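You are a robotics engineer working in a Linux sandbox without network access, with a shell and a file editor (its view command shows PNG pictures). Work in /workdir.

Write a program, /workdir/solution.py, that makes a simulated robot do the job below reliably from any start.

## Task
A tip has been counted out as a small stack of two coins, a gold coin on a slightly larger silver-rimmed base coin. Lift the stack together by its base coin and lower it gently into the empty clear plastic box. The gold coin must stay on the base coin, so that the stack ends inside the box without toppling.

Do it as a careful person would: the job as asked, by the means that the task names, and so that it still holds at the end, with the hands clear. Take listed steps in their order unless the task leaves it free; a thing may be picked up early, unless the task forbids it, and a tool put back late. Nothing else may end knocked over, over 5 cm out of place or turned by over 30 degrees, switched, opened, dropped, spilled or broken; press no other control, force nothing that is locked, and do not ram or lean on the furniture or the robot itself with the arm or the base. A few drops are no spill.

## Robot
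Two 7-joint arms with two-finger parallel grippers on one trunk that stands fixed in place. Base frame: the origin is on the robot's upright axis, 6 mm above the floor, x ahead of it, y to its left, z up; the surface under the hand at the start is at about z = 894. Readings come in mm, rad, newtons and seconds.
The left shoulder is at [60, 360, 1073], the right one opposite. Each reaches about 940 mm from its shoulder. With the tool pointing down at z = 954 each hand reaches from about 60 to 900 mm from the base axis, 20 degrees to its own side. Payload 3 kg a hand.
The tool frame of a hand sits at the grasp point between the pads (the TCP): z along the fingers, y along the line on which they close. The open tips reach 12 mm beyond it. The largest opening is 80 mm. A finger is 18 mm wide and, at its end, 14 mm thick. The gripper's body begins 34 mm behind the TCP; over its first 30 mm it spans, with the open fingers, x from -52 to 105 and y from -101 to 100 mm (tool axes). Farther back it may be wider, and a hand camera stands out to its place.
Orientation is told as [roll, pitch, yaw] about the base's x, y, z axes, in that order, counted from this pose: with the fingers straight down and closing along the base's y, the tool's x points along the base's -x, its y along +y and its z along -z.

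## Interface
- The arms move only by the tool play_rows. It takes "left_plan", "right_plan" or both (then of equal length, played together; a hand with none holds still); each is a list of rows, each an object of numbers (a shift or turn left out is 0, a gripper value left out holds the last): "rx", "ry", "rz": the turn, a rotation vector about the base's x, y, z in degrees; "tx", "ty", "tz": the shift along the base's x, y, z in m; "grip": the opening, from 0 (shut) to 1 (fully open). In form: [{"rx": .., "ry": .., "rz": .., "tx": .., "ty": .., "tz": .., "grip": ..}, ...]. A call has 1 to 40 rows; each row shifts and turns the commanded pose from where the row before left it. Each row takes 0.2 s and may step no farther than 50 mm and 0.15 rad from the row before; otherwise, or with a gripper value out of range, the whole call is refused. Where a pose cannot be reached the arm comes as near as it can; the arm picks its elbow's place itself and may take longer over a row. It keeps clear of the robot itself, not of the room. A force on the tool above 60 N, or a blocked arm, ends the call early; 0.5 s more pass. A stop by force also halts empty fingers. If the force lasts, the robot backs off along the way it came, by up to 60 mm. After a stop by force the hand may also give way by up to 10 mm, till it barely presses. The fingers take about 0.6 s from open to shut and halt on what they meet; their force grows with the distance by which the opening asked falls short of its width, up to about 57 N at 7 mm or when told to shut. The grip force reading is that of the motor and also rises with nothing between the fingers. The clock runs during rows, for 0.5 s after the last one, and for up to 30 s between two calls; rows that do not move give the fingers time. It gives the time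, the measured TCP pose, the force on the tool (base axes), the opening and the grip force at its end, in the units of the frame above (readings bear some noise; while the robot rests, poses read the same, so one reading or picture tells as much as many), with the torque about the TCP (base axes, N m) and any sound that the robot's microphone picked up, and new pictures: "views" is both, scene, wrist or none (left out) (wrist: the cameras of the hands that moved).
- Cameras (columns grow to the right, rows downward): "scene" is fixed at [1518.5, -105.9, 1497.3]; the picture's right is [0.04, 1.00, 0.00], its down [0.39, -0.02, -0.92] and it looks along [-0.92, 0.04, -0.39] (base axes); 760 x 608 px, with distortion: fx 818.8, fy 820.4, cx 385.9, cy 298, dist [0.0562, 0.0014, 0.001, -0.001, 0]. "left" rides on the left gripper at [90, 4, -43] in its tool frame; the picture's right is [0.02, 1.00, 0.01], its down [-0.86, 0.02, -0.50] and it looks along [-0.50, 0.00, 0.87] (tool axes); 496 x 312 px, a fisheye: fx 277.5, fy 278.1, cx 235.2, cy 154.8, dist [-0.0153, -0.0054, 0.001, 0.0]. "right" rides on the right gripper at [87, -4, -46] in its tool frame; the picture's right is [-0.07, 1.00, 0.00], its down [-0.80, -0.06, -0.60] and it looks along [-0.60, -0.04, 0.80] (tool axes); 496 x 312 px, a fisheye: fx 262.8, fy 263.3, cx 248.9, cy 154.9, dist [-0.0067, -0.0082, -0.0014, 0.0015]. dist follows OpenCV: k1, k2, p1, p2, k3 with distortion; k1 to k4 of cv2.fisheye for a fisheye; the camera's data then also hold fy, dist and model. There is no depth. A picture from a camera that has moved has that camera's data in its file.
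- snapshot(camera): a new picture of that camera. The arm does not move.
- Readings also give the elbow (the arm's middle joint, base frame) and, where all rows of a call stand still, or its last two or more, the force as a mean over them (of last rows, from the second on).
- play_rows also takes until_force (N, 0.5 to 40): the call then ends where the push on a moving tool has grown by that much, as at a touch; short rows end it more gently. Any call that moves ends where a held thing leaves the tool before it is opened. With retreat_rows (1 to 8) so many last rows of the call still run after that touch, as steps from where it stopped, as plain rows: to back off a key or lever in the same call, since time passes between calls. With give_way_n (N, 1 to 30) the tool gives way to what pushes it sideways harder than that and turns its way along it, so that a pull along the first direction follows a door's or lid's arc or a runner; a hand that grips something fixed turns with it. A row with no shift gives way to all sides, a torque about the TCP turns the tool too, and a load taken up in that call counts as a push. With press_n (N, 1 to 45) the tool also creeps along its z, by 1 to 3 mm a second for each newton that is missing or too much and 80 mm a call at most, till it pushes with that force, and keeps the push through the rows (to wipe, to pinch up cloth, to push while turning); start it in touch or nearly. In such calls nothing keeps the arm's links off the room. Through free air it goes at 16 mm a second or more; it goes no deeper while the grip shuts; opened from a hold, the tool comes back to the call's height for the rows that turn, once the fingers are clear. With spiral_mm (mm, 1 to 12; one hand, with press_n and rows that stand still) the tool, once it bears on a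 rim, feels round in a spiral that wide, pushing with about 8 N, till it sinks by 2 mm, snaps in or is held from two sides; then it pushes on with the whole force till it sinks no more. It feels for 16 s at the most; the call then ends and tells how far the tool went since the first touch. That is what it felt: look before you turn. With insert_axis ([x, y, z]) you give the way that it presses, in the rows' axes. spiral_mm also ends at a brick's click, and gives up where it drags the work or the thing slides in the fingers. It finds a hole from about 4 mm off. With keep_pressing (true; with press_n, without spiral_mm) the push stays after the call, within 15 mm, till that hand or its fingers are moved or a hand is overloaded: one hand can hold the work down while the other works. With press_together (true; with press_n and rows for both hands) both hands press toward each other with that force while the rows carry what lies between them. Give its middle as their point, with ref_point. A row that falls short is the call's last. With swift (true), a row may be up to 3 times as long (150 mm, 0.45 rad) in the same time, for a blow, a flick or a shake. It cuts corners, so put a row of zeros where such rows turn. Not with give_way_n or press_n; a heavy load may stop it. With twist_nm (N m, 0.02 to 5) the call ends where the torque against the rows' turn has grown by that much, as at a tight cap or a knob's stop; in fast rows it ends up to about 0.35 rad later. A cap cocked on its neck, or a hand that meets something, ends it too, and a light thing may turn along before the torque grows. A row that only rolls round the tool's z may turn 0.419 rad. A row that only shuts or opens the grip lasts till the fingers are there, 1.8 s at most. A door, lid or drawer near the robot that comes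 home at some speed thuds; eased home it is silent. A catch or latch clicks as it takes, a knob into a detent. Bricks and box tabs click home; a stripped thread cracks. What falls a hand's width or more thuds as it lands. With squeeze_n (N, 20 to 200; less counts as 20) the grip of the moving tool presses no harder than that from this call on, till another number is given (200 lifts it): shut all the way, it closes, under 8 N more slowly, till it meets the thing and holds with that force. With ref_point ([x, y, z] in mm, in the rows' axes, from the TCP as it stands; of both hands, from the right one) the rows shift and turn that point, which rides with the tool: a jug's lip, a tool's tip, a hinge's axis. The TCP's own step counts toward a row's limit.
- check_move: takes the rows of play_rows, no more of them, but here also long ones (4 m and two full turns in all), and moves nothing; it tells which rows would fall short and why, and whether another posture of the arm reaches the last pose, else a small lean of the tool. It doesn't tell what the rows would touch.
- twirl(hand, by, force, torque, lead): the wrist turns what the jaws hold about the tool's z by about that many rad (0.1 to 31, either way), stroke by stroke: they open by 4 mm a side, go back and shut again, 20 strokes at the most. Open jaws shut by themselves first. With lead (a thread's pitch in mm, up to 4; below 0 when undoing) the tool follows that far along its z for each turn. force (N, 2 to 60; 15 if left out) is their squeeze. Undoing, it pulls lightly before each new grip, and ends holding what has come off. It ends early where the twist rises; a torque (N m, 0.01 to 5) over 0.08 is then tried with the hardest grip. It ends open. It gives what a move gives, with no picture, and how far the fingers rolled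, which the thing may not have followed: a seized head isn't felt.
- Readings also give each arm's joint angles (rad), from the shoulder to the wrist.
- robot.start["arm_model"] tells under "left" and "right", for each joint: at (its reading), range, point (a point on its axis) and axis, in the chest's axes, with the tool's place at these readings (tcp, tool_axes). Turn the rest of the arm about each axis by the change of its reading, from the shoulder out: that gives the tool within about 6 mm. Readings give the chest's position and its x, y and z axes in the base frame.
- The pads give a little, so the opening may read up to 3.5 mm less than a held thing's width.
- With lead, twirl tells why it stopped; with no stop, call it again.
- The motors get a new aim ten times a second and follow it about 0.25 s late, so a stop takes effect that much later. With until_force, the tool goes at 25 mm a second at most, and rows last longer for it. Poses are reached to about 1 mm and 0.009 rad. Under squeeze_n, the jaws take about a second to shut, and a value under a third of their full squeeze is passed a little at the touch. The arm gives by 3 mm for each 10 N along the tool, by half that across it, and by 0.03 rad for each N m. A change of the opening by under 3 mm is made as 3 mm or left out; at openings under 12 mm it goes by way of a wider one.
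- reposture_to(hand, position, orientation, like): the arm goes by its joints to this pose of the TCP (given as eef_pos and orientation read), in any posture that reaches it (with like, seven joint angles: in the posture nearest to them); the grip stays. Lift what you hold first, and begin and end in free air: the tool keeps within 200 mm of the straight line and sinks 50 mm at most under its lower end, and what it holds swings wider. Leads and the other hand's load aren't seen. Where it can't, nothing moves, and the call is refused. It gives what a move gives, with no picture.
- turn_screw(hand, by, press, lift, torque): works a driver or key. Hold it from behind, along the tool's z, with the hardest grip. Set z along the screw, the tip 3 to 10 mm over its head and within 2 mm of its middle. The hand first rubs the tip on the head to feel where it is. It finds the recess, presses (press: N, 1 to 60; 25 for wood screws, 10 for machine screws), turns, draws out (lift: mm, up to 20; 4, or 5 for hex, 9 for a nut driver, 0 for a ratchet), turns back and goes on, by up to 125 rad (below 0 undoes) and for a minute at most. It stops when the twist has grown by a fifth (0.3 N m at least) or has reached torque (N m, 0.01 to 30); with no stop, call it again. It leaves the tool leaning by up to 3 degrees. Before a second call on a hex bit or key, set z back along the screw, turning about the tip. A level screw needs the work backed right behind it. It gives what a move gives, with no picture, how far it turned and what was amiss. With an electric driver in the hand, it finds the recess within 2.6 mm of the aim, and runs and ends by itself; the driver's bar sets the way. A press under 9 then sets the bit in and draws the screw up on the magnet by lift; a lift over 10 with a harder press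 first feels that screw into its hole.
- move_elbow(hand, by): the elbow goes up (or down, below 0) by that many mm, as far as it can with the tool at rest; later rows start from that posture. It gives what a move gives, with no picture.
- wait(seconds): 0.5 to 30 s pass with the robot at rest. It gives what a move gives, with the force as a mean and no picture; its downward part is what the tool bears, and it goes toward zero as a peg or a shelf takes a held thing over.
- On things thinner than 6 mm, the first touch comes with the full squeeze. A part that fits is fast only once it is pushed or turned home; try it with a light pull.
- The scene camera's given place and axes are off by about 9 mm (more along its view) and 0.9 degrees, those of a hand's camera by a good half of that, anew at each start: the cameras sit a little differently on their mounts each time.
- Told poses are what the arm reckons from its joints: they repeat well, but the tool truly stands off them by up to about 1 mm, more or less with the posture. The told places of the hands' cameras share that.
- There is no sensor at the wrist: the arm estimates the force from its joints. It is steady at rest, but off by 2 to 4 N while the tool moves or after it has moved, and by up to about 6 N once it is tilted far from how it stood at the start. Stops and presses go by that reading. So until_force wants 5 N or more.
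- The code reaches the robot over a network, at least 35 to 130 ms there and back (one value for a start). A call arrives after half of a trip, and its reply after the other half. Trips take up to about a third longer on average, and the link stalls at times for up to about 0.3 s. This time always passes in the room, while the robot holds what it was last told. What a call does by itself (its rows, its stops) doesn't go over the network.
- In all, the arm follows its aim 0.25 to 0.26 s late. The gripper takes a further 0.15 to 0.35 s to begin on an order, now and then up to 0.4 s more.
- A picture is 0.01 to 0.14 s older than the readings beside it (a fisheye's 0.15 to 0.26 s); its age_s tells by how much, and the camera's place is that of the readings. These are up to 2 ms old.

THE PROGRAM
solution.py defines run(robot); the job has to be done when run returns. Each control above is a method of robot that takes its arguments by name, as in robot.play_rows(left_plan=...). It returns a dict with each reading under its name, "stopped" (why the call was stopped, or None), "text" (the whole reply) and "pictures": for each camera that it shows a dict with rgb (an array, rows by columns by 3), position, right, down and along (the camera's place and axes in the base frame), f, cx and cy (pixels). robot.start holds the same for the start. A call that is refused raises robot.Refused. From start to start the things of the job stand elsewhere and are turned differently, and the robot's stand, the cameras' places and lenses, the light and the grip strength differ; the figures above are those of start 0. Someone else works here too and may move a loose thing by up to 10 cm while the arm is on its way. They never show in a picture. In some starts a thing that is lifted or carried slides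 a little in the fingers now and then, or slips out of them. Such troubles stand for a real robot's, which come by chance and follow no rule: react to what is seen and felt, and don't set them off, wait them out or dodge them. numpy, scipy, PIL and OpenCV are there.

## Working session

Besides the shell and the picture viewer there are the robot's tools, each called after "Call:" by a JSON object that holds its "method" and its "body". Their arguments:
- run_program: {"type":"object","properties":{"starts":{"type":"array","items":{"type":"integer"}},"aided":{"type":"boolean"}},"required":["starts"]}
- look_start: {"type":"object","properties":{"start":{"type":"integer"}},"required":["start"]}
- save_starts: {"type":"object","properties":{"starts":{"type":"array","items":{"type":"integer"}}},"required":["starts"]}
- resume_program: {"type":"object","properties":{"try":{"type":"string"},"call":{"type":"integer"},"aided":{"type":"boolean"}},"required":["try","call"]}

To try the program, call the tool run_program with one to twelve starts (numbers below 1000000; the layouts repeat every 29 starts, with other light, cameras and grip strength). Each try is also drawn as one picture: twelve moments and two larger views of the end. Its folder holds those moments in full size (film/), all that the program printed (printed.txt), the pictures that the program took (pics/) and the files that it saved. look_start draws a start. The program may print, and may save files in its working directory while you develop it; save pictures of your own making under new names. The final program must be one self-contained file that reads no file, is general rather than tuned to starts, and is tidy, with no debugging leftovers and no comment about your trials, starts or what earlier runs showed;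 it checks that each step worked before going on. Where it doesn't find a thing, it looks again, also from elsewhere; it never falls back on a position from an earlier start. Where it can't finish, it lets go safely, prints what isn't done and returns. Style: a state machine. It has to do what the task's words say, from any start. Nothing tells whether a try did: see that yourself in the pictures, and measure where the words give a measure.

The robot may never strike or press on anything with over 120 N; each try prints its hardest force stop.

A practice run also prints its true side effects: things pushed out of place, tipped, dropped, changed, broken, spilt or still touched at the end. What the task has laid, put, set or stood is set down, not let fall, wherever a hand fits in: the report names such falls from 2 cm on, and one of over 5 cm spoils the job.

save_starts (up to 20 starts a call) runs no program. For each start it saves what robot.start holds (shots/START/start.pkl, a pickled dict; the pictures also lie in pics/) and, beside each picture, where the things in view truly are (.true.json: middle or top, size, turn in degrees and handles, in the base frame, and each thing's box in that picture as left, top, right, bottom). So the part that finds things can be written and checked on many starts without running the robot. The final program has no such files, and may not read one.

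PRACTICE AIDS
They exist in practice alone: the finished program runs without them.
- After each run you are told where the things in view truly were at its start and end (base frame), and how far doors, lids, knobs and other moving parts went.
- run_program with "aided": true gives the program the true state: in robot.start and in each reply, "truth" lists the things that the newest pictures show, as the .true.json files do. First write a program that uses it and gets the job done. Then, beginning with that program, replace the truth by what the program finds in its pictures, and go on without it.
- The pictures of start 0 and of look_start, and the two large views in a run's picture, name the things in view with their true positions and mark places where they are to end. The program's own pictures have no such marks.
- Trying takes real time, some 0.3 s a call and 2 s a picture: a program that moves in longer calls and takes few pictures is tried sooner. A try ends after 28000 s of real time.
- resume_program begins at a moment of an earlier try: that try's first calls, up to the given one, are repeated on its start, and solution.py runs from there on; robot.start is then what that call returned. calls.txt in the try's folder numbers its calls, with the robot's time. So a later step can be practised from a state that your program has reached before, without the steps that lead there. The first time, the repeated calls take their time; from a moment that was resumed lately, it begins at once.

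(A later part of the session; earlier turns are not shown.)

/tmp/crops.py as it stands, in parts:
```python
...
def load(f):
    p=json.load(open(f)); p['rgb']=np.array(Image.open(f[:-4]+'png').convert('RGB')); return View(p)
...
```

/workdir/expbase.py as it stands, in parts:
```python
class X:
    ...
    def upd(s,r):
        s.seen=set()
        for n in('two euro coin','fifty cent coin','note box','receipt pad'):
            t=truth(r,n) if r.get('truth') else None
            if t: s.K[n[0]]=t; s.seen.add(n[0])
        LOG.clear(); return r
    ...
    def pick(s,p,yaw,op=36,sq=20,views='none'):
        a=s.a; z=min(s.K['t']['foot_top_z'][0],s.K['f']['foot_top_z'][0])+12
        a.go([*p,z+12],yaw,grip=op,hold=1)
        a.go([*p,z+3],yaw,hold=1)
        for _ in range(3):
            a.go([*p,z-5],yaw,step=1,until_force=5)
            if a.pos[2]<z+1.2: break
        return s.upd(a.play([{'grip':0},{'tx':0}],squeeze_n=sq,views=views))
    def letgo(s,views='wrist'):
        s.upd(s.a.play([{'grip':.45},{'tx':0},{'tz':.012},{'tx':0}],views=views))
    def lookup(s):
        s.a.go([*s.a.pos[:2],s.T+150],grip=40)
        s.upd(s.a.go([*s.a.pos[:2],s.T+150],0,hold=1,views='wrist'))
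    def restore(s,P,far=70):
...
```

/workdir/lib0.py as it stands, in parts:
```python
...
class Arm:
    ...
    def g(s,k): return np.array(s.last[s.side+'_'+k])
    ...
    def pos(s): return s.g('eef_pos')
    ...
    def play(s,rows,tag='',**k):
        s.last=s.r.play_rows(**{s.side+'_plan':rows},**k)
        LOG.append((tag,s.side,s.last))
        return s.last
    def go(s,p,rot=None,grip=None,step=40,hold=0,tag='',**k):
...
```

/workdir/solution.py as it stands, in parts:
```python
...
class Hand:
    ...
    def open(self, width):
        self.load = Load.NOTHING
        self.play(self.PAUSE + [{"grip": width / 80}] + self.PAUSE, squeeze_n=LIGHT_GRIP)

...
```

```bash
cd /workdir && cat lib0.py | head -70; cat > exp_fall.py <<'E'
def run(robot):
    x=X(robot); a=x.a; T=x.T; P=x.C; out=[]
    for i in range(36):
        h=(24,48,94)[(i+int(P[0]))%3]; z=T+6+12+h
        if not x.restore(P,far=110): break
        if i: x.pick(x.C,-70); x.letgo('none')
        before=(x.K['t']['tilt'],x.K['f']['tilt'])
        x.pick(x.C,0,sq=22)
        w=float(a.g('grip_width')); f=float(a.g('grip_force')); t0=a.last['t']
        if w<23.4: x.letgo(); x.lookup(); continue
        a.go([*a.pos[:2],z],step=33)
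        early=a.g('grip_width')<w-.7
        for k in range(8):
            if a.g('grip_width')<w-.7: break
            a.go([P[0]+(-1)**k*20*(k<7),P[1],z],0,step=30)
        w2=float(a.g('grip_width')); at=a.pos[:2].copy(); held=a.last['t']-t0
        q=P
        if w2<w-.7:
            if w2>21: x.upd(a.go([*a.pos[:2],max(z,T+60)],hold=1,views='wrist')); q=x.C
            else: x.lookup()
            w3=float(a.g('grip_width'))
            out.append(dict(h=h,early=bool(early),both=w2<21,held=held,seen=set(x.seen),before=before,after=(x.K['t']['tilt'],x.K['f']['tilt']),C=x.C-at,G=x.G-at,zc=x.K['t']['centre'][2]-T,zg=x.K['f']['centre'][2]-T))
            pickle.dump(out,open('fall.pkl','wb'))
            if w2<21: continue
            if w3<21 or 't' not in x.seen: a.play([{'grip':.5}]) if w3<21 else None; x.lookup() if w3<21 else None
            if w3<21: continue
        if np.linalg.norm(q-P)>110: break
        a.go([*q,T+30],0,step=25,hold=1); a.go([*q,T+8],0,step=1.5,until_force=5); x.letgo(); 
        if len(x.seen&{'t','f'})<2: x.lookup()
    print(i,len(out))
E
cat lib0.py expbase.py exp_fall.py > solution.py; python3 -c "import ast;ast.parse(open('solution.py').read())"; python3 - <<'E'
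import json,glob,numpy as np
for s in range(29):
    try: d={t['name']:t for t in json.load(open(f'/workdir/shots/{s}/pics/000_scene.true.json'))['things']}
    except: continue
    if 'receipt pad' in d and 'note box' in d: print(s,d['receipt pad']['centre'][:2],d['note box']['centre'][:2],round(np.hypot(*(np.array(d['receipt pad']['centre'][:2])-d['note box']['centre'][:2]))),end=' | ')
E
```

```text
import numpy as np, pickle, time
from scipy.spatial.transform import Rotation as Rot
LOG=[]
R0=np.diag([-1.,1,-1])
class Arm:
    def __init__(s,robot,side):
        s.r=robot; s.side=side; s.last=robot.start
    def g(s,k): return np.array(s.last[s.side+'_'+k])
    @property
    def pos(s): return s.g('eef_pos')
    @property
    def rot(s): return Rot.from_euler('xyz',s.g('orientation'))
    def play(s,rows,tag='',**k):
        s.last=s.r.play_rows(**{s.side+'_plan':rows},**k)
        LOG.append((tag,s.side,s.last))
        return s.last
    def go(s,p,rot=None,grip=None,step=40,hold=0,tag='',**k):
        d=np.array(p,float)-s.pos
        if rot is None: rv=np.zeros(3)
        else:
            if np.isscalar(rot): rot=Rot.from_euler('z',rot,degrees=True)
            rv=(rot*s.rot.inv()).as_rotvec()
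        n=int(max(1,np.ceil(np.linalg.norm(d)/step),np.ceil(np.linalg.norm(rv)/0.14)))
        n=min(n,40-hold)
        row=dict(zip(('tx','ty','tz','rx','ry','rz'),map(float,np.r_[d/1000/n,np.degrees(rv)/n])))
        if grip is not None: row['grip']=grip/80
        return s.play([dict(row) for _ in range(n)]+[{'tx':0.}]*hold,tag=tag+' ->'+str(np.round(p,1)),**k)
def truth(rep,name):
    for t in (rep['truth']['things'] if isinstance(rep['truth'],dict) else rep['truth']):
        if t['name']==name: return t
0 [656.0, 89.0] [584.0, -182.0] 280 | 1 [650.0, 129.0] [645.0, -56.0] 185 | 2 [678.0, 116.0] [589.0, -98.0] 232 | 3 [639.0, 101.0] [541.0, -61.0] 189 | 4 [674.0, 13.0] [548.0, -162.0] 216 | 6 [640.0, 45.0] [585.0, -132.0] 185 | 7 [628.0, 135.0] [675.0, 9.0] 134 | 8 [649.0, -11.0] [548.0, -184.0] 200 | 10 [651.0, 82.0] [526.0, -155.0] 268 | 11 [636.0, 23.0] [516.0, -180.0] 236 | 12 [665.0, -17.0] [570.0, -257.0] 258 | 13 [697.0, 161.0] [722.0, -22.0] 185 | 14 [692.0, 72.0] [653.0, -225.0] 300 | 15 [622.0, 108.0] [595.0, -53.0] 163 | 16 [693.0, 49.0] [627.0, -187.0] 245 | 17 [658.0, 150.0] [565.0, -155.0] 319 | 18 [630.0, 98.0] [653.0, -55.0] 155 | 19 [631.0, 88.0] [673.0, -156.0] 248 | 21 [693.0, 90.0] [658.0, -91.0] 184 | 22 [655.0, 54.0] [640.0, -232.0] 286 | 23 [674.0, 51.0] [669.0, -188.0] 239 | 24 [630.0, 54.0] [572.0, -71.0] 138 | 25 [668.0, 30.0] [672.0, -259.0] 289 | 26 [628.0, 58.0] [644.0, -97.0] 156 | 27 [684.0, 74.0] [684.0, -172.0] 246 | 28 [697.0, 22.0] [586.0, -118.0] 179 | 
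```

Call:
{"method": "run_program", "body": {"starts": [0,1,2,17,25,254,261,273,275,253], "aided": true}}

```text
start 0: the program ran to its end; ended at 1079 s after 703 calls; force stops 0; side effects: none; picture: runs/086_start0/film.png
truly, at the start (base frame, mm): two euro coin middle [656.0, 89.0, 901.0], turned -93.0 degrees; note box middle [584.0, -182.0, 938.0], turned -24.0 degrees; fifty cent coin middle [656.0, 89.0, 903.0], turned -93.0 degrees; receipt pad middle [656.0, 89.0, 897.0], turned -93.0 degrees; pay out key middle [820.0, 107.0, 927.0], slid to -0.0 (shut 0.0, open 2.0); plus key middle [782.0, -230.0, 913.0], slid to -0.0 (shut 0.0, open 2.0); ok key middle [817.0, 55.0, 927.0], slid to -0.0 (shut 0.0, open 2.0); equals key middle [784.0, -202.0, 913.0], slid to -0.0 (shut 0.0, open 2.0); ten euro banknote middle [799.0, -318.0, 899.0], its own corners [[735.0, -350.0, 898.0], [862.0, -353.0, 898.0], [864.0, -286.0, 898.0], [737.0, -283.0, 898.0]], 100% lying open; comma key middle [786.0, -174.0, 913.0], slid to -0.0 (shut 0.0, open 2.0); minus key middle [808.0, -232.0, 913.0], slid to -0.0 (shut 0.0, open 2.0); plus five key middle [857.0, 104.0, 927.0], slid to -0.0 (shut 0.0, open 2.0); three key middle [810.0, -204.0, 913.0], slid to -0.0 (shut 0.0, open 2.0); zero key middle [788.0, -147.0, 913.0], slid to -0.0 (shut 0.0, open 2.0); plus ten key middle [855.0, 53.0, 927.0], slid to -0.0 (shut 0.0, open 2.0); player card middle [793.0, -60.0, 942.0], turned -93.0 degrees
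truly, at the end (base frame, mm): two euro coin middle [656.0, 88.0, 901.0], turned -102.0 degrees; note box middle [584.0, -182.0, 938.0], turned -24.0 degrees; fifty cent coin middle [656.0, 88.0, 903.0], turned -101.0 degrees; receipt pad middle [672.0, 97.0, 897.0], turned -94.0 degrees; ok key middle [817.0, 55.0, 927.0], slid to -0.0 (shut 0.0, open 2.0); pay out key middle [820.0, 107.0, 927.0], slid to -0.0 (shut 0.0, open 2.0); plus ten key middle [855.0, 53.0, 927.0], slid to -0.0 (shut 0.0, open 2.0); plus five key middle [857.0, 104.0, 927.0], slid to -0.0 (shut 0.0, open 2.0); player card middle [793.0, -60.0, 942.0], turned -93.0 degrees; player card middle [829.0, -62.0, 942.0], turned -93.0 degrees; card terminal middle [886.0, 77.0, 922.0], turned -93.0 degrees; card rack middle [863.0, -64.0, 907.0], turned -93.0 degrees; player card middle [865.0, -64.0, 942.0], turned -93.0 degrees; zero key middle [788.0, -147.0, 913.0], slid to -0.0 (shut 0.0, open 2.0); one key middle [814.0, -148.0, 913.0], slid to -0.0 (shut 0.0, open 2.0); player card middle [901.0, -66.0, 942.0], turned -93.0 degrees
truly, parts that move: pay out key slides from 0 (shut) to 2 (open) mm: -0 at the start, -0 to -0 on the way, -0 at the end; plus key slides from 0 (shut) to 2 (open) mm: -0 at the start, -0 to -0 on the way, -0 at the end; ok key slides from 0 (shut) to 2 (open) mm: -0 at the start, -0 to -0 on the way, -0 at the end; equals key slides from 0 (shut) to 2 (open) mm: -0 at the start, -0 to -0 on the way, -0 at the end; comma key slides from 0 (shut) to 2 (open) mm: -0 at the start, -0 to -0 on the way, -0 at the end; minus key slides from 0 (shut) to 2 (open) mm: -0 at the start, -0 to -0 on the way, -0 at the end; plus five key slides from 0 (shut) to 2 (open) mm: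 -0 at the start, -0 to -0 on the way, -0 at the end; three key slides from 0 (shut) to 2 (open) mm: -0 at the start, -0 to -0 on the way, -0 at the end
35 16

start 1: the program ran to its end; ended at 1101 s after 715 calls; force stops 0; side effects: none; picture: runs/086_start1/film.png
truly, at the start (base frame, mm): two euro coin middle [650.0, 129.0, 908.0], turned -83.0 degrees; note box middle [645.0, -56.0, 945.0], turned 114.0 degrees; plus key middle [798.0, -170.0, 920.0], slid to -0.0 (shut 0.0, open 2.0); equals key middle [799.0, -142.0, 920.0], slid to -0.0 (shut 0.0, open 2.0); minus key middle [824.0, -170.0, 920.0], slid to -0.0 (shut 0.0, open 2.0); fifty cent coin middle [650.0, 129.0, 910.0], turned -83.0 degrees; comma key middle [799.0, -114.0, 920.0], slid to -0.0 (shut 0.0, open 2.0); three key middle [825.0, -142.0, 920.0], slid to -0.0 (shut 0.0, open 2.0); receipt pad middle [650.0, 129.0, 904.0], turned -83.0 degrees
truly, at the end (base frame, mm): two euro coin middle [651.0, 129.0, 908.0], turned -80.0 degrees; note box middle [645.0, -56.0, 945.0], turned 114.0 degrees; fifty cent coin middle [651.0, 129.0, 910.0], turned -79.0 degrees; receipt pad middle [655.0, 176.0, 904.0], turned -92.0 degrees; pay out key middle [808.0, 173.0, 934.0], slid to -0.0 (shut 0.0, open 2.0); ok key middle [814.0, 121.0, 934.0], slid to -0.0 (shut 0.0, open 2.0); player card middle [784.0, 0.0, 949.0], turned -83.0 degrees; plus five key middle [846.0, 177.0, 934.0], slid to -0.0 (shut 0.0, open 2.0); plus ten key middle [852.0, 125.0, 934.0], slid to -0.0 (shut 0.0, open 2.0); player card middle [820.0, 4.0, 949.0], turned -83.0 degrees; card rack middle [854.0, 8.0, 914.0], turned -83.0 degrees; player card middle [856.0, 9.0, 949.0], turned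 -83.0 degrees; card terminal middle [879.0, 155.0, 929.0], turned -83.0 degrees; zero key middle [799.0, -86.0, 920.0], slid to -0.0 (shut 0.0, open 2.0); player card middle [892.0, 13.0, 949.0], turned -83.0 degrees; one key middle [825.0, -86.0, 920.0], slid to -0.0 (shut 0.0, open 2.0)
truly, parts that move: plus key slides from 0 (shut) to 2 (open) mm: -0 at the start, -0 to -0 on the way, -0 at the end; equals key slides from 0 (shut) to 2 (open) mm: -0 at the start, -0 to -0 on the way, -0 at the end; minus key slides from 0 (shut) to 2 (open) mm: -0 at the start, -0 to -0 on the way, -0 at the end; comma key slides from 0 (shut) to 2 (open) mm: -0 at the start, -0 to -0 on the way, -0 at the end; three key slides from 0 (shut) to 2 (open) mm: -0 at the start, -0 to -0 on the way, -0 at the end; pay out key slides from 0 (shut) to 2 (open) mm: -0 at the start, -0 to -0 on the way, -0 at the end; ok key slides from 0 (shut) to 2 (open) mm: -0 at the start, -0 to -0 on the way, -0 at the end; plus five key slides from 0 (shut) to 2 (open) mm: -0 at the start, -0 to -0 on the way, -0 at the end
35 15

start 2: the program ran to its end; ended at 1146 s after 744 calls; force stops 0; side effects: none; picture: runs/086_start2/film.png
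truly, at the start (base frame, mm): two euro coin middle [678.0, 116.0, 915.0], turned -83.0 degrees; note box middle [589.0, -98.0, 951.0], turned 57.0 degrees; plus key middle [850.0, -197.0, 927.0], slid to -0.0 (shut 0.0, open 2.0); equals key middle [847.0, -169.0, 927.0], slid to -0.0 (shut 0.0, open 2.0); comma key middle [844.0, -141.0, 927.0], slid to -0.0 (shut 0.0, open 2.0); zero key middle [840.0, -114.0, 927.0], slid to -0.0 (shut 0.0, open 2.0); fifty cent coin middle [678.0, 116.0, 917.0], turned -83.0 degrees; minus key middle [876.0, -194.0, 927.0], slid to -0.0 (shut 0.0, open 2.0); three key middle [873.0, -166.0, 927.0], slid to -0.0 (shut 0.0, open 2.0); receipt pad middle [678.0, 116.0, 910.0], turned -83.0 degrees; two key middle [869.0, -138.0, 927.0], slid to -0.0 (shut 0.0, open 2.0); one key middle [866.0, -111.0, 927.0], slid to -0.0 (shut 0.0, open 2.0); times key middle [902.0, -191.0, 927.0], slid to -0.0 (shut 0.0, open 2.0); six key middle [899.0, -163.0, 927.0], slid to -0.0 (shut 0.0, open 2.0); ten euro banknote middle [890.0, -260.0, 912.0], its own corners [[833.0, -302.0, 912.0], [958.0, -283.0, 912.0], [948.0, -217.0, 912.0], [823.0, -236.0, 912.0]], 100% lying open; five key middle [895.0, -135.0, 927.0], slid to -0.0 (shut 0.0, open 2.0)
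truly, at the end (base frame, mm): two euro coin middle [679.0, 115.0, 915.0], turned -79.0 degrees; note box middle [589.0, -98.0, 951.0], turned 57.0 degrees; fifty cent coin middle [679.0, 115.0, 917.0], turned -79.0 degrees; receipt pad middle [685.0, 99.0, 910.0], turned -82.0 degrees; ok key middle [842.0, 110.0, 941.0], slid to -0.0 (shut 0.0, open 2.0); pay out key middle [836.0, 162.0, 941.0], slid to -0.0 (shut 0.0, open 2.0); plus ten key middle [880.0, 115.0, 941.0], slid to -0.0 (shut 0.0, open 2.0); plus five key middle [873.0, 166.0, 941.0], slid to -0.0 (shut 0.0, open 2.0); player card middle [878.0, -8.0, 955.0], turned -84.0 degrees; card terminal middle [906.0, 144.0, 935.0], turned -83.0 degrees; player card middle [914.0, -4.0, 955.0], turned -84.0 degrees; zero key middle [840.0, -114.0, 927.0], slid to -0.0 (shut 0.0, open 2.0); card rack middle [948.0, -1.0, 920.0], turned -84.0 degrees; one key middle [866.0, -111.0, 927.0], slid to -0.0 (shut 0.0, open 2.0); comma key middle [844.0, -141.0, 927.0], slid to -0.0 (shut 0.0, open 2.0); four key middle [892.0, -107.0, 927.0], slid to -0.0 (shut 0.0, open 2.0)
truly, parts that move: plus key slides from 0 (shut) to 2 (open) mm: -0 at the start, -0 to -0 on the way, -0 at the end; equals key slides from 0 (shut) to 2 (open) mm: -0 at the start, -0 to -0 on the way, -0 at the end; comma key slides from 0 (shut) to 2 (open) mm: -0 at the start, -0 to -0 on the way, -0 at the end; zero key slides from 0 (shut) to 2 (open) mm: -0 at the start, -0 to -0 on the way, -0 at the end; minus key slides from 0 (shut) to 2 (open) mm: -0 at the start, -0 to -0 on the way, -0 at the end; three key slides from 0 (shut) to 2 (open) mm: -0 at the start, -0 to -0 on the way, -0 at the end; two key slides from 0 (shut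) to 2 (open) mm: -0 at the start, -0 to -0 on the way, -0 at the end; one key slides from 0 (shut) to 2 (open) mm: -0 at the start, -0 to -0 on the way, -0 at the end
35 14

start 17: the program ran to its end; ended at 1191 s after 820 calls; force stops 0; side effects: none; picture: runs/086_start17/film.png
truly, at the start (base frame, mm): two euro coin middle [658.0, 150.0, 904.0], turned -85.0 degrees; note box middle [565.0, -155.0, 940.0], turned -83.0 degrees; fifty cent coin middle [658.0, 150.0, 906.0], turned -85.0 degrees; receipt pad middle [658.0, 150.0, 899.0], turned -85.0 degrees; plus key middle [796.0, -170.0, 916.0], slid to -0.0 (shut 0.0, open 2.0)
truly, at the end (base frame, mm): two euro coin middle [658.0, 149.0, 904.0], turned -79.0 degrees; note box middle [565.0, -155.0, 940.0], turned -83.0 degrees; fifty cent coin middle [659.0, 149.0, 906.0], turned -81.0 degrees; receipt pad middle [691.0, 150.0, 899.0], turned -87.0 degrees; ok key middle [822.0, 138.0, 930.0], slid to -0.0 (shut 0.0, open 2.0); pay out key middle [817.0, 190.0, 930.0], slid to -0.0 (shut 0.0, open 2.0); player card middle [767.0, 18.0, 944.0], turned -90.0 degrees; player card middle [803.0, 18.0, 944.0], turned -90.0 degrees; plus ten key middle [860.0, 141.0, 930.0], slid to -0.0 (shut 0.0, open 2.0); plus five key middle [855.0, 193.0, 930.0], slid to -0.0 (shut 0.0, open 2.0); card rack middle [837.0, 18.0, 909.0], turned -90.0 degrees; player card middle [839.0, 18.0, 944.0], turned -90.0 degrees; card terminal middle [887.0, 169.0, 924.0], turned -85.0 degrees; player card middle [875.0, 18.0, 944.0], turned -90.0 degrees; zero key middle [791.0, -86.0, 916.0], slid to -0.0 (shut 0.0, open 2.0); one key middle [817.0, -84.0, 916.0], slid to -0.0 (shut 0.0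, open 2.0)
truly, parts that move: plus key slides from 0 (shut) to 2 (open) mm: -0 at the start, -0 to -0 on the way, -0 at the end; ok key slides from 0 (shut) to 2 (open) mm: -0 at the start, -0 to -0 on the way, -0 at the end; pay out key slides from 0 (shut) to 2 (open) mm: -0 at the start, -0 to -0 on the way, -0 at the end; plus ten key slides from 0 (shut) to 2 (open) mm: -0 at the start, -0 to -0 on the way, -0 at the end; plus five key slides from 0 (shut) to 2 (open) mm: -0 at the start, -0 to -0 on the way, -0 at the end; zero key slides from 0 (shut) to 2 (open) mm: -0 at the start, -0 to -0 on the way, -0 at the end; one key slides from 0 (shut) to 2 (open) mm: -0 at the start, -0 to -0 on the way, -0 at the end
35 18

start 25: the program ran to its end; ended at 1017 s after 696 calls; force stops 0; side effects: none; picture: runs/086_start25/film.png
truly, at the start (base frame, mm): two euro coin middle [668.0, 30.0, 905.0], turned -97.0 degrees; note box middle [672.0, -259.0, 942.0], turned 6.0 degrees; plus key middle [762.0, -315.0, 918.0], slid to -0.0 (shut 0.0, open 2.0); equals key middle [765.0, -287.0, 918.0], slid to -0.0 (shut 0.0, open 2.0); ten euro banknote middle [786.0, -385.0, 903.0], its own corners [[720.0, -413.0, 903.0], [846.0, -424.0, 903.0], [852.0, -357.0, 903.0], [726.0, -346.0, 903.0]], 100% lying open; minus key middle [788.0, -318.0, 918.0], slid to -0.0 (shut 0.0, open 2.0); fifty cent coin middle [668.0, 30.0, 908.0], turned -97.0 degrees; comma key middle [769.0, -259.0, 918.0], slid to -0.0 (shut 0.0, open 2.0); receipt pad middle [668.0, 30.0, 901.0], turned -97.0 degrees; three key middle [791.0, -290.0, 918.0], slid to -0.0 (shut 0.0, open 2.0); times key middle [814.0, -321.0, 918.0], slid to -0.0 (shut 0.0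, open 2.0); zero key middle [772.0, -231.0, 918.0], slid to -0.0 (shut 0.0, open 2.0); two key middle [794.0, -262.0, 918.0], slid to -0.0 (shut 0.0, open 2.0); six key middle [817.0, -293.0, 918.0], slid to -0.0 (shut 0.0, open 2.0); one key middle [798.0, -234.0, 918.0], slid to -0.0 (shut 0.0, open 2.0); clear key middle [840.0, -324.0, 918.0], slid to -0.0 (shut 0.0, open 2.0)
truly, at the end (base frame, mm): two euro coin middle [667.0, 32.0, 905.0], turned -102.0 degrees; note box middle [672.0, -259.0, 942.0], turned 6.0 degrees; fifty cent coin middle [668.0, 32.0, 908.0], turned -100.0 degrees; receipt pad middle [667.0, 41.0, 901.0], turned -98.0 degrees; ok key middle [826.0, -14.0, 932.0], slid to -0.0 (shut 0.0, open 2.0); pay out key middle [832.0, 38.0, 932.0], slid to -0.0 (shut 0.0, open 2.0); plus ten key middle [864.0, -18.0, 932.0], slid to -0.0 (shut 0.0, open 2.0); plus five key middle [870.0, 33.0, 932.0], slid to -0.0 (shut 0.0, open 2.0); player card middle [830.0, -118.0, 946.0], turned -97.0 degrees; card terminal middle [897.0, 4.0, 926.0], turned -97.0 degrees; player card middle [866.0, -122.0, 946.0], turned -97.0 degrees; card rack middle [900.0, -126.0, 911.0], turned -97.0 degrees; zero key middle [772.0, -231.0, 918.0], slid to -0.0 (shut 0.0, open 2.0); player card middle [902.0, -126.0, 946.0], turned -97.0 degrees; one key middle [798.0, -234.0, 918.0], slid to -0.0 (shut 0.0, open 2.0); comma key middle [769.0, -259.0, 918.0], slid to -0.0 (shut 0.0, open 2.0)
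truly, parts that move: plus key slides from 0 (shut) to 2 (open) mm: -0 at the start, -0 to -0 on the way, -0 at the end; equals key slides from 0 (shut) to 2 (open) mm: -0 at the start, -0 to -0 on the way, -0 at the end; minus key slides from 0 (shut) to 2 (open) mm: -0 at the start, -0 to -0 on the way, -0 at the end; comma key slides from 0 (shut) to 2 (open) mm: -0 at the start, -0 to -0 on the way, -0 at the end; three key slides from 0 (shut) to 2 (open) mm: -0 at the start, -0 to -0 on the way, -0 at the end; times key slides from 0 (shut) to 2 (open) mm: -0 at the start, -0 to -0 on the way, -0 at the end; zero key slides from 0 (shut) to 2 (open) mm: -0 at the start, -0 to -0 on the way, -0 at the end; two key slides from 0 (shut) to 2 (open) mm: -0 at the start, -0 to -0 on the way, -0 at the end
35 15

start 254: the program ran to its end; ended at 1038 s after 696 calls; force stops 0; side effects: none; picture: runs/086_start254/film.png
truly, at the start (base frame, mm): two euro coin middle [655.0, 53.0, 898.0], turned -95.0 degrees; note box middle [640.0, -232.0, 935.0], turned 150.0 degrees; plus key middle [760.0, -288.0, 910.0], slid to -0.0 (shut 0.0, open 2.0); equals key middle [763.0, -260.0, 910.0], slid to -0.0 (shut 0.0, open 2.0); minus key middle [786.0, -290.0, 910.0], slid to -0.0 (shut 0.0, open 2.0); comma key middle [765.0, -233.0, 910.0], slid to -0.0 (shut 0.0, open 2.0); ten euro banknote middle [787.0, -358.0, 895.0], its own corners [[722.0, -388.0, 895.0], [848.0, -395.0, 895.0], [852.0, -328.0, 895.0], [725.0, -321.0, 895.0]], 100% lying open; three key middle [789.0, -263.0, 910.0], slid to -0.0 (shut 0.0, open 2.0); zero key middle [767.0, -205.0, 910.0], slid to -0.0 (shut 0.0, open 2.0); times key middle [812.0, -293.0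, 910.0], slid to -0.0 (shut 0.0, open 2.0); two key middle [791.0, -235.0, 910.0], slid to -0.0 (shut 0.0, open 2.0); six key middle [814.0, -265.0, 910.0], slid to -0.0 (shut 0.0, open 2.0); one key middle [793.0, -207.0, 910.0], slid to -0.0 (shut 0.0, open 2.0); clear key middle [838.0, -295.0, 910.0], slid to -0.0 (shut 0.0, open 2.0); five key middle [817.0, -237.0, 910.0], slid to -0.0 (shut 0.0, open 2.0); nine key middle [840.0, -267.0, 910.0], slid to -0.0 (shut 0.0, open 2.0)
truly, at the end (base frame, mm): two euro coin middle [656.0, 53.0, 898.0], turned -101.0 degrees; note box middle [640.0, -232.0, 935.0], turned 150.0 degrees; fifty cent coin middle [655.0, 53.0, 900.0], turned -102.0 degrees; receipt pad middle [662.0, 78.0, 894.0], turned -94.0 degrees; ok key middle [814.0, 14.0, 924.0], slid to -0.0 (shut 0.0, open 2.0); pay out key middle [818.0, 66.0, 924.0], slid to -0.0 (shut 0.0, open 2.0); player card middle [786.0, -94.0, 939.0], turned -91.0 degrees; plus ten key middle [852.0, 11.0, 924.0], slid to -0.0 (shut 0.0, open 2.0); plus five key middle [856.0, 63.0, 924.0], slid to -0.0 (shut 0.0, open 2.0); player card middle [822.0, -94.0, 939.0], turned -91.0 degrees; card terminal middle [884.0, 35.0, 919.0], turned -95.0 degrees; card rack middle [856.0, -95.0, 904.0], turned -91.0 degrees; player card middle [858.0, -95.0, 939.0], turned -91.0 degrees; zero key middle [767.0, -205.0, 910.0], slid to -0.0 (shut 0.0, open 2.0); player card middle [894.0, -95.0, 939.0], turned -91.0 degrees; one key middle [793.0, -207.0, 910.0], slid to -0.0 (shut 0.0, open 2.0)
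truly, parts that move: plus key slides from 0 (shut) to 2 (open) mm: -0 at the start, -0 to -0 on the way, -0 at the end; equals key slides from 0 (shut) to 2 (open) mm: -0 at the start, -0 to -0 on the way, -0 at the end; minus key slides from 0 (shut) to 2 (open) mm: -0 at the start, -0 to -0 on the way, -0 at the end; comma key slides from 0 (shut) to 2 (open) mm: -0 at the start, -0 to -0 on the way, -0 at the end; three key slides from 0 (shut) to 2 (open) mm: -0 at the start, -0 to -0 on the way, -0 at the end; zero key slides from 0 (shut) to 2 (open) mm: -0 at the start, -0 to -0 on the way, -0 at the end; times key slides from 0 (shut) to 2 (open) mm: -0 at the start, -0 to -0 on the way, -0 at the end; two key slides from 0 (shut) to 2 (open) mm: -0 at the start, -0 to -0 on the way, -0 at the end
35 21

start 261: the program ran to its end; ended at 1075 s after 707 calls; force stops 0; side effects: none; picture: runs/086_start261/film.png
truly, at the start (base frame, mm): two euro coin middle [656.0, 89.0, 901.0], turned -93.0 degrees; note box middle [583.0, -182.0, 938.0], turned -24.0 degrees; fifty cent coin middle [656.0, 89.0, 903.0], turned -93.0 degrees; receipt pad middle [656.0, 89.0, 897.0], turned -93.0 degrees; pay out key middle [820.0, 106.0, 927.0], slid to -0.0 (shut 0.0, open 2.0); ok key middle [817.0, 54.0, 927.0], slid to -0.0 (shut 0.0, open 2.0); plus five key middle [857.0, 104.0, 927.0], slid to -0.0 (shut 0.0, open 2.0); ten euro banknote middle [799.0, -318.0, 899.0], its own corners [[735.0, -350.0, 898.0], [862.0, -353.0, 898.0], [864.0, -287.0, 898.0], [737.0, -283.0, 898.0]], 100% lying open; plus key middle [782.0, -231.0, 913.0], slid to -0.0 (shut 0.0, open 2.0); plus ten key middle [855.0, 52.0, 927.0], slid to -0.0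 (shut 0.0, open 2.0); equals key middle [784.0, -203.0, 913.0], slid to -0.0 (shut 0.0, open 2.0); minus key middle [808.0, -232.0, 913.0], slid to -0.0 (shut 0.0, open 2.0)
truly, at the end (base frame, mm): two euro coin middle [678.0, 89.0, 901.0], turned -102.0 degrees; note box middle [583.0, -182.0, 938.0], turned -24.0 degrees; fifty cent coin middle [678.0, 88.0, 903.0], turned -101.0 degrees; receipt pad middle [674.0, 91.0, 897.0], turned -92.0 degrees; pay out key middle [820.0, 106.0, 927.0], slid to -0.0 (shut 0.0, open 2.0); ok key middle [817.0, 54.0, 927.0], slid to -0.0 (shut 0.0, open 2.0); plus five key middle [857.0, 104.0, 927.0], slid to -0.0 (shut 0.0, open 2.0); plus ten key middle [855.0, 52.0, 927.0], slid to -0.0 (shut 0.0, open 2.0); player card middle [793.0, -61.0, 942.0], turned -93.0 degrees; player card middle [829.0, -62.0, 942.0], turned -93.0 degrees; card terminal middle [886.0, 77.0, 922.0], turned -93.0 degrees; card rack middle [863.0, -64.0, 907.0], turned -93.0 degrees; player card middle [865.0, -64.0, 942.0], turned -93.0 degrees; zero key middle [788.0, -147.0, 913.0], slid to -0.0 (shut 0.0, open 2.0); player card middle [901.0, -66.0, 942.0], turned -93.0 degrees; one key middle [814.0, -149.0, 913.0], slid to -0.0 (shut 0.0, open 2.0)
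truly, parts that move: pay out key slides from 0 (shut) to 2 (open) mm: -0 at the start, -0 to -0 on the way, -0 at the end; ok key slides from 0 (shut) to 2 (open) mm: -0 at the start, -0 to -0 on the way, -0 at the end; plus five key slides from 0 (shut) to 2 (open) mm: -0 at the start, -0 to -0 on the way, -0 at the end; plus key slides from 0 (shut) to 2 (open) mm: -0 at the start, -0 to -0 on the way, -0 at the end; plus ten key slides from 0 (shut) to 2 (open) mm: -0 at the start, -0 to -0 on the way, -0 at the end; equals key slides from 0 (shut) to 2 (open) mm: -0 at the start, -0 to -0 on the way, -0 at the end; minus key slides from 0 (shut) to 2 (open) mm: -0 at the start, -0 to -0 on the way, -0 at the end; zero key slides from 0 (shut) to 2 (open) mm: -0 at the start, -0 to -0 on the way, -0 at the end
35 19

start 273: the program ran to its end; ended at 1101 s after 704 calls; force stops 0; side effects: none; picture: runs/086_start273/film.png
truly, at the start (base frame, mm): two euro coin middle [665.0, -17.0, 914.0], turned -96.0 degrees; note box middle [571.0, -257.0, 951.0], turned -4.0 degrees; plus key middle [761.0, -361.0, 926.0], slid to -0.0 (shut 0.0, open 2.0); equals key middle [764.0, -334.0, 926.0], slid to -0.0 (shut 0.0, open 2.0); comma key middle [767.0, -306.0, 926.0], slid to -0.0 (shut 0.0, open 2.0); minus key middle [787.0, -364.0, 926.0], slid to -0.0 (shut 0.0, open 2.0); zero key middle [770.0, -278.0, 926.0], slid to -0.0 (shut 0.0, open 2.0); three key middle [790.0, -336.0, 926.0], slid to -0.0 (shut 0.0, open 2.0); two key middle [793.0, -309.0, 926.0], slid to -0.0 (shut 0.0, open 2.0); ten euro banknote middle [786.0, -431.0, 911.0], its own corners [[720.0, -460.0, 911.0], [847.0, -470.0, 911.0], [852.0, -403.0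, 911.0], [726.0, -393.0, 911.0]], 100% lying open; times key middle [813.0, -367.0, 926.0], slid to -0.0 (shut 0.0, open 2.0); one key middle [796.0, -281.0, 926.0], slid to -0.0 (shut 0.0, open 2.0); six key middle [816.0, -339.0, 926.0], slid to -0.0 (shut 0.0, open 2.0); five key middle [819.0, -311.0, 926.0], slid to -0.0 (shut 0.0, open 2.0); clear key middle [839.0, -370.0, 926.0], slid to -0.0 (shut 0.0, open 2.0); four key middle [822.0, -283.0, 926.0], slid to -0.0 (shut 0.0, open 2.0)
truly, at the end (base frame, mm): two euro coin middle [666.0, -16.0, 914.0], turned -102.0 degrees; note box middle [571.0, -257.0, 951.0], turned -4.0 degrees; fifty cent coin middle [665.0, -17.0, 916.0], turned -102.0 degrees; receipt pad middle [668.0, -13.0, 910.0], turned -97.0 degrees; pay out key middle [829.0, -9.0, 940.0], slid to -0.0 (shut 0.0, open 2.0); ok key middle [823.0, -60.0, 940.0], slid to -0.0 (shut 0.0, open 2.0); plus five key middle [866.0, -13.0, 940.0], slid to -0.0 (shut 0.0, open 2.0); plus ten key middle [861.0, -64.0, 940.0], slid to -0.0 (shut 0.0, open 2.0); player card middle [794.0, -174.0, 954.0], turned -96.0 degrees; player card middle [830.0, -178.0, 954.0], turned -96.0 degrees; card terminal middle [893.0, -42.0, 935.0], turned -96.0 degrees; card rack middle [863.0, -181.0, 920.0], turned -96.0 degrees; zero key middle [770.0, -278.0, 926.0], slid to -0.0 (shut 0.0, open 2.0); one key middle [796.0, -281.0, 926.0], slid to -0.0 (shut 0.0, open 2.0); comma key middle [767.0, -306.0, 926.0], slid to -0.0 (shut 0.0, open 2.0); four key middle [822.0, -283.0, 926.0], slid to -0.0 (shut 0.0, open 2.0)
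truly, parts that move: plus key slides from 0 (shut) to 2 (open) mm: -0 at the start, -0 to -0 on the way, -0 at the end; equals key slides from 0 (shut) to 2 (open) mm: -0 at the start, -0 to -0 on the way, -0 at the end; comma key slides from 0 (shut) to 2 (open) mm: -0 at the start, -0 to -0 on the way, -0 at the end; minus key slides from 0 (shut) to 2 (open) mm: -0 at the start, -0 to -0 on the way, -0 at the end; zero key slides from 0 (shut) to 2 (open) mm: -0 at the start, -0 to -0 on the way, -0 at the end; three key slides from 0 (shut) to 2 (open) mm: -0 at the start, -0 to -0 on the way, -0 at the end; two key slides from 0 (shut) to 2 (open) mm: -0 at the start, -0 to -0 on the way, -0 at the end; times key slides from 0 (shut) to 2 (open) mm: -0 at the start, -0 to -0 on the way, -0 at the end
35 16

start 275: the program ran to its end; ended at 1057 s after 721 calls; force stops 0; side effects: none; picture: runs/086_start275/film.png
truly, at the start (base frame, mm): two euro coin middle [692.0, 72.0, 913.0], turned -93.0 degrees; note box middle [653.0, -225.0, 950.0], turned 142.0 degrees; fifty cent coin middle [692.0, 72.0, 916.0], turned -93.0 degrees; receipt pad middle [692.0, 72.0, 909.0], turned -93.0 degrees
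truly, at the end (base frame, mm): two euro coin middle [692.0, 73.0, 913.0], turned -125.0 degrees; note box middle [653.0, -225.0, 950.0], turned 142.0 degrees; fifty cent coin middle [692.0, 73.0, 916.0], turned -159.0 degrees; receipt pad middle [687.0, 74.0, 909.0], turned -112.0 degrees; ok key middle [853.0, 38.0, 940.0], slid to -0.0 (shut 0.0, open 2.0); pay out key middle [855.0, 90.0, 940.0], slid to -0.0 (shut 0.0, open 2.0); player card middle [789.0, -80.0, 954.0], turned -93.0 degrees; plus ten key middle [890.0, 36.0, 940.0], slid to -0.0 (shut 0.0, open 2.0); plus five key middle [893.0, 88.0, 940.0], slid to -0.0 (shut 0.0, open 2.0); player card middle [825.0, -82.0, 954.0], turned -93.0 degrees; card rack middle [859.0, -83.0, 919.0], turned -93.0 degrees; player card middle [861.0, -83.0, 954.0], turned -93.0 degrees; card terminal middle [922.0, 61.0, 934.0], turned -93.0 degrees; player card middle [897.0, -85.0, 954.0], turned -93.0 degrees; zero key middle [813.0, -182.0, 926.0], slid to -0.0 (shut 0.0, open 2.0); player card middle [933.0, -87.0, 954.0], turned -93.0 degrees
truly, parts that move: ok key slides from 0 (shut) to 2 (open) mm: -0 at the start, -0 to -0 on the way, -0 at the end; pay out key slides from 0 (shut) to 2 (open) mm: -0 at the start, -0 to -0 on the way, -0 at the end; plus ten key slides from 0 (shut) to 2 (open) mm: -0 at the start, -0 to -0 on the way, -0 at the end; plus five key slides from 0 (shut) to 2 (open) mm: -0 at the start, -0 to -0 on the way, -0 at the end; zero key slides from 0 (shut) to 2 (open) mm: -0 at the start, -0 to -0 on the way, -0 at the end; one key slides from 0 (shut) to 2 (open) mm: -0 at the start, -0 to -0 on the way, -0 at the end
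35 16

start 253: the program ran to its end; ended at 1096 s after 709 calls; force stops 0; side effects: none; picture: runs/086_start253/film.png
truly, at the start (base frame, mm): two euro coin middle [693.0, 90.0, 906.0], turned -90.0 degrees; note box middle [658.0, -91.0, 943.0], turned 123.0 degrees; fifty cent coin middle [693.0, 90.0, 909.0], turned -90.0 degrees; receipt pad middle [693.0, 90.0, 902.0], turned -90.0 degrees; pay out key middle [855.0, 117.0, 933.0], slid to -0.0 (shut 0.0, open 2.0); plus key middle [827.0, -241.0, 919.0], slid to -0.0 (shut 0.0, open 2.0); ok key middle [855.0, 65.0, 933.0], slid to -0.0 (shut 0.0, open 2.0); equals key middle [827.0, -213.0, 919.0], slid to -0.0 (shut 0.0, open 2.0); plus five key middle [893.0, 117.0, 933.0], slid to -0.0 (shut 0.0, open 2.0); comma key middle [827.0, -185.0, 919.0], slid to -0.0 (shut 0.0, open 2.0); mug middle [617.0, 614.0, 944.0], turned 129.0 degrees; minus key middle [853.0, -241.0, 919.0], slid to -0.0 (shut 0.0, open 2.0); desk pad middle [761.0, 525.0, 901.0], turned -90.0 degrees
truly, at the end (base frame, mm): two euro coin middle [675.0, 89.0, 906.0], turned -79.0 degrees; note box middle [658.0, -91.0, 943.0], turned 123.0 degrees; fifty cent coin middle [676.0, 89.0, 909.0], turned -79.0 degrees; receipt pad middle [704.0, 82.0, 902.0], turned -90.0 degrees; ok key middle [855.0, 65.0, 933.0], slid to -0.0 (shut 0.0, open 2.0); pay out key middle [855.0, 117.0, 933.0], slid to -0.0 (shut 0.0, open 2.0); player card middle [823.0, -35.0, 947.0], turned -97.0 degrees; plus ten key middle [893.0, 65.0, 933.0], slid to -0.0 (shut 0.0, open 2.0); plus five key middle [893.0, 117.0, 933.0], slid to -0.0 (shut 0.0, open 2.0); player card middle [859.0, -39.0, 947.0], turned -97.0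 degrees; card rack middle [893.0, -43.0, 912.0], turned -97.0 degrees; player card middle [895.0, -44.0, 947.0], turned -97.0 degrees; card terminal middle [923.0, 91.0, 927.0], turned -90.0 degrees; zero key middle [827.0, -157.0, 919.0], slid to -0.0 (shut 0.0, open 2.0); one key middle [853.0, -157.0, 919.0], slid to -0.0 (shut 0.0, open 2.0); comma key middle [827.0, -185.0, 919.0], slid to -0.0 (shut 0.0, open 2.0)
truly, parts that move: pay out key slides from 0 (shut) to 2 (open) mm: -0 at the start, -0 to -0 on the way, -0 at the end; plus key slides from 0 (shut) to 2 (open) mm: -0 at the start, -0 to -0 on the way, -0 at the end; ok key slides from 0 (shut) to 2 (open) mm: -0 at the start, -0 to -0 on the way, -0 at the end; equals key slides from 0 (shut) to 2 (open) mm: -0 at the start, -0 to -0 on the way, -0 at the end; plus five key slides from 0 (shut) to 2 (open) mm: -0 at the start, -0 to -0 on the way, -0 at the end; comma key slides from 0 (shut) to 2 (open) mm: -0 at the start, -0 to -0 on the way, -0 at the end; minus key slides from 0 (shut) to 2 (open) mm: -0 at the start, -0 to -0 on the way, -0 at the end; plus ten key slides from 0 (shut) to 2 (open) mm: -0 at the start, -0 to -0 on the way, -0 at the end
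35 19
```

```bash
cd /workdir && cp sol.py solution.py && python3 - <<'E'
import glob,pickle,numpy as np
L=[dict(l,run=f) for f in glob.glob('runs/086_*/fall.pkl') for l in pickle.load(open(f,'rb'))]
for h in (24,48,94):
  for both in (False,True):
    M=[l for l in L if l['h']==h and l['both']==both]
    if not M: continue
    fl=[any(abs(a-b)>90 for a,b in zip(l['before'],l['after'])) for l in M]
    d=np.array([np.hypot(*l['C']) for l in M]); sep=np.array([np.hypot(*(l['C']-l['G'])) for l in M])
    print(h,'both' if both else 'base',len(M),'flips',sum(fl),'scatter med/90/max',np.percentile(d,[50,90,100]).round(),'sep>9',(sep>9).sum(),'early',sum(l['early'] for l in M))
print(np.histogram([l['held'] for l in L],bins=np.arange(0,16,1.5)))
E
```

```text
24 base 49 flips 0 scatter med/90/max [ 7. 21. 42.] sep>9 18 early 3
24 both 8 flips 0 scatter med/90/max [ 3. 16. 22.] sep>9 1 early 1
48 base 37 flips 0 scatter med/90/max [ 5. 21. 26.] sep>9 17 early 4
48 both 9 flips 0 scatter med/90/max [ 2.  7. 22.] sep>9 2 early 3
94 base 56 flips 0 scatter med/90/max [ 3. 15. 39.] sep>9 9 early 9
94 both 10 flips 0 scatter med/90/max [ 3. 10. 32.] sep>9 3 early 5
(array([14, 30, 26, 40, 34, 22,  3,  0,  0,  0]), array([ 0. ,  1.5,  3. ,  4.5,  6. ,  7.5,  9. , 10.5, 12. , 13.5, 15. ]))
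```

```bash
cd /workdir && cat /tmp/sheet2.py; for s in 075_start261 076_start274 076_start275; do ls runs/$s/pics | grep png | tr '\n' ' '; echo; awk '{printf "%s:%s ",$1,$2}' runs/$s/calls.txt | cut -c100-900; echo; done; python3 /tmp/sheet2.py runs/076_start274 /tmp/a274.png 9 33; python3 /tmp/sheet2.py runs/076_start275 /tmp/a275.png 9 33;  python3 /tmp/sheet2.py runs/075_start261 /tmp/a261.png 9 33
```

```text
import sys,glob,os
from PIL import Image,ImageDraw
d=sys.argv[1]; a,b=int(sys.argv[3]),int(sys.argv[4])
fs=[f for f in sorted(glob.glob(d+'/pics/*.png')) if 'scene' not in f][2:][a:b]
W,H=330,208;n=5
im=Image.new('RGB',(W*n,H*((len(fs)+n-1)//n)))
for i,f in enumerate(fs):
    t=Image.open(f).convert('RGB').resize((W,H));ImageDraw.Draw(t).text((3,3),os.path.basename(f),fill=(255,0,0))
    im.paste(t,(W*(i%n),H*(i//n)))
im.save(sys.argv[2]);print(len(fs))
000_left.png 000_right.png 000_scene.png 003_right.png 004_right.png 006_right.png 007_right.png 009_right.png 010_right.png 016_right.png 019_right.png 021_right.png 029_right.png 032_right.png 033_right.png 034_right.png 036_right.png 037_right.png 043_right.png 046_right.png 048_right.png 055_right.png 057_right.png 059_right.png 060_right.png 062_right.png 063_right.png 068_right.png 071_right.png 073_right.png 079_right.png 081_right.png 082_right.png 083_right.png 085_right.png 090_right.png 092_right.png 094_right.png 102_right.png 107_right.png 108_right.png 109_right.png 110_right.png 112_right.png 113_right.png 
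.7 15:43.7 16:50.0 17:52.0 18:53.8 19:55.6 20:57.8 21:58.8 22:61.1 23:62.9 24:65.2 25:68.6 26:71.4 27:74.5 28:78.4 29:80.6 30:81.8 31:82.8 32:86.2 33:87.2 34:89.8 35:90.8 36:94.8 37:96.7 38:98.3 39:100.0 40:102.9 41:104.5 42:106.5 43:109.0 44:112.5 45:115.2 46:118.3 47:122.1 48:124.3 49:125.5 50:126.4 51:130.3 52:131.2 53:133.9 54:134.9 55:139.5 56:141.6 57:143.9 58:145.7 59:150.2 60:152.4 61:155.7 62:158.3 63:161.5 64:164.6 65:166.2 66:167.4 67:168.4 68:171.8 69:172.8 70:175.4 71:176.4 72:181.0 73:182.9 74:184.5 75:186.3 76:188.3 77:189.8 78:192.6 79:195.8 80:197.4 81:199.6 82:202.0 83:206.2 84:209.8 85:212.3 86:215.5 87:217.7 

000_left.png 000_right.png 000_scene.png 003_left.png 004_left.png 005_left.png 007_left.png 008_left.png 010_left.png 015_left.png 018_left.png 021_left.png 029_left.png 034_left.png 035_left.png 037_left.png 038_left.png 040_left.png 041_left.png 043_left.png 044_left.png 050_left.png 052_left.png 055_left.png 062_left.png 066_left.png 067_left.png 069_left.png 070_left.png 071_left.png 077_left.png 079_left.png 082_left.png 088_left.png 089_left.png 090_left.png 092_left.png 093_left.png 098_left.png 100_left.png 103_left.png 110_left.png 114_left.png 116_left.png 117_left.png 118_left.png 119_left.png 
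.3 15:42.3 16:45.8 17:47.9 18:49.7 19:51.6 20:53.2 21:54.2 22:55.8 23:62.3 24:63.9 25:66.3 26:68.8 27:72.3 28:74.6 29:76.8 30:80.1 31:82.1 32:85.2 33:87.9 34:89.9 35:91.1 36:92.1 37:95.5 38:96.5 39:99.2 40:100.2 41:104.1 42:106.2 43:107.8 44:109.5 45:113.2 46:120.1 47:122.0 48:126.3 49:128.6 50:132.0 51:134.1 52:137.3 53:142.2 54:143.8 55:145.1 56:146.0 57:149.4 58:150.4 59:153.1 60:154.1 61:158.3 62:160.4 63:162.2 64:164.0 65:168.4 66:170.6 67:174.1 68:176.2 69:179.3 70:184.3 71:185.9 72:187.1 73:188.1 74:191.5 75:192.5 76:195.1 77:196.1 78:200.6 79:202.4 80:204.2 81:206.0 82:207.4 83:209.3 84:212.0 85:214.8 86:216.3 87:220.5 88:222.8 89:225.2 90:227.1 91:230.2 92:232.6 

000_left.png 000_right.png 000_scene.png 003_right.png 004_right.png 006_right.png 007_right.png 009_right.png 010_right.png 016_right.png 019_right.png 021_right.png 029_right.png 035_right.png 036_right.png 038_right.png 039_right.png 041_right.png 042_right.png 043_right.png 045_right.png 046_right.png 052_right.png 055_right.png 057_right.png 063_right.png 065_right.png 066_right.png 067_right.png 069_right.png 070_right.png 075_right.png 078_right.png 080_right.png 086_right.png 092_right.png 093_right.png 094_right.png 096_right.png 097_right.png 102_right.png 104_right.png 106_right.png 112_right.png 114_right.png 115_right.png 116_right.png 117_right.png 122_right.png 124_right.png 126_right.png 133_right.png 138_right.png 139_right.png 140_right.png 142_right.png 143_right.png 
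.0 15:44.0 16:49.2 17:51.1 18:52.6 19:54.4 20:56.7 21:57.7 22:59.8 23:66.4 24:68.1 25:70.7 26:73.1 27:76.2 28:78.5 29:80.7 30:82.9 31:86.3 32:88.3 33:91.4 34:94.6 35:96.6 36:97.7 37:98.7 38:102.0 39:103.0 40:105.5 41:106.5 42:110.5 43:112.3 44:113.8 45:115.5 46:117.4 47:119.3 48:121.8 49:125.1 50:127.3 51:130.4 52:134.3 53:136.2 54:137.8 55:138.7 56:142.1 57:143.0 58:145.6 59:146.5 60:149.9 61:151.7 62:153.0 63:154.9 64:158.3 65:164.8 66:166.8 67:168.4 68:171.1 69:173.3 70:176.5 71:178.5 72:181.7 73:184.1 74:186.1 75:187.4 76:188.3 77:191.9 78:192.8 79:195.4 80:196.3 81:200.7 82:202.6 83:204.1 84:205.8 85:208.6 86:211.0 87:214.4 88:216.4 89:219.5 90:222.7 91:225.0 92:226.3 93:227.3 94:230.7 95:231.6 96:234.2 97:235.1 98:239.7 99:241.5 100:243.0 101:245.0 102:246.5 103:248.1 104:250.8 105:25

24
24
24
```

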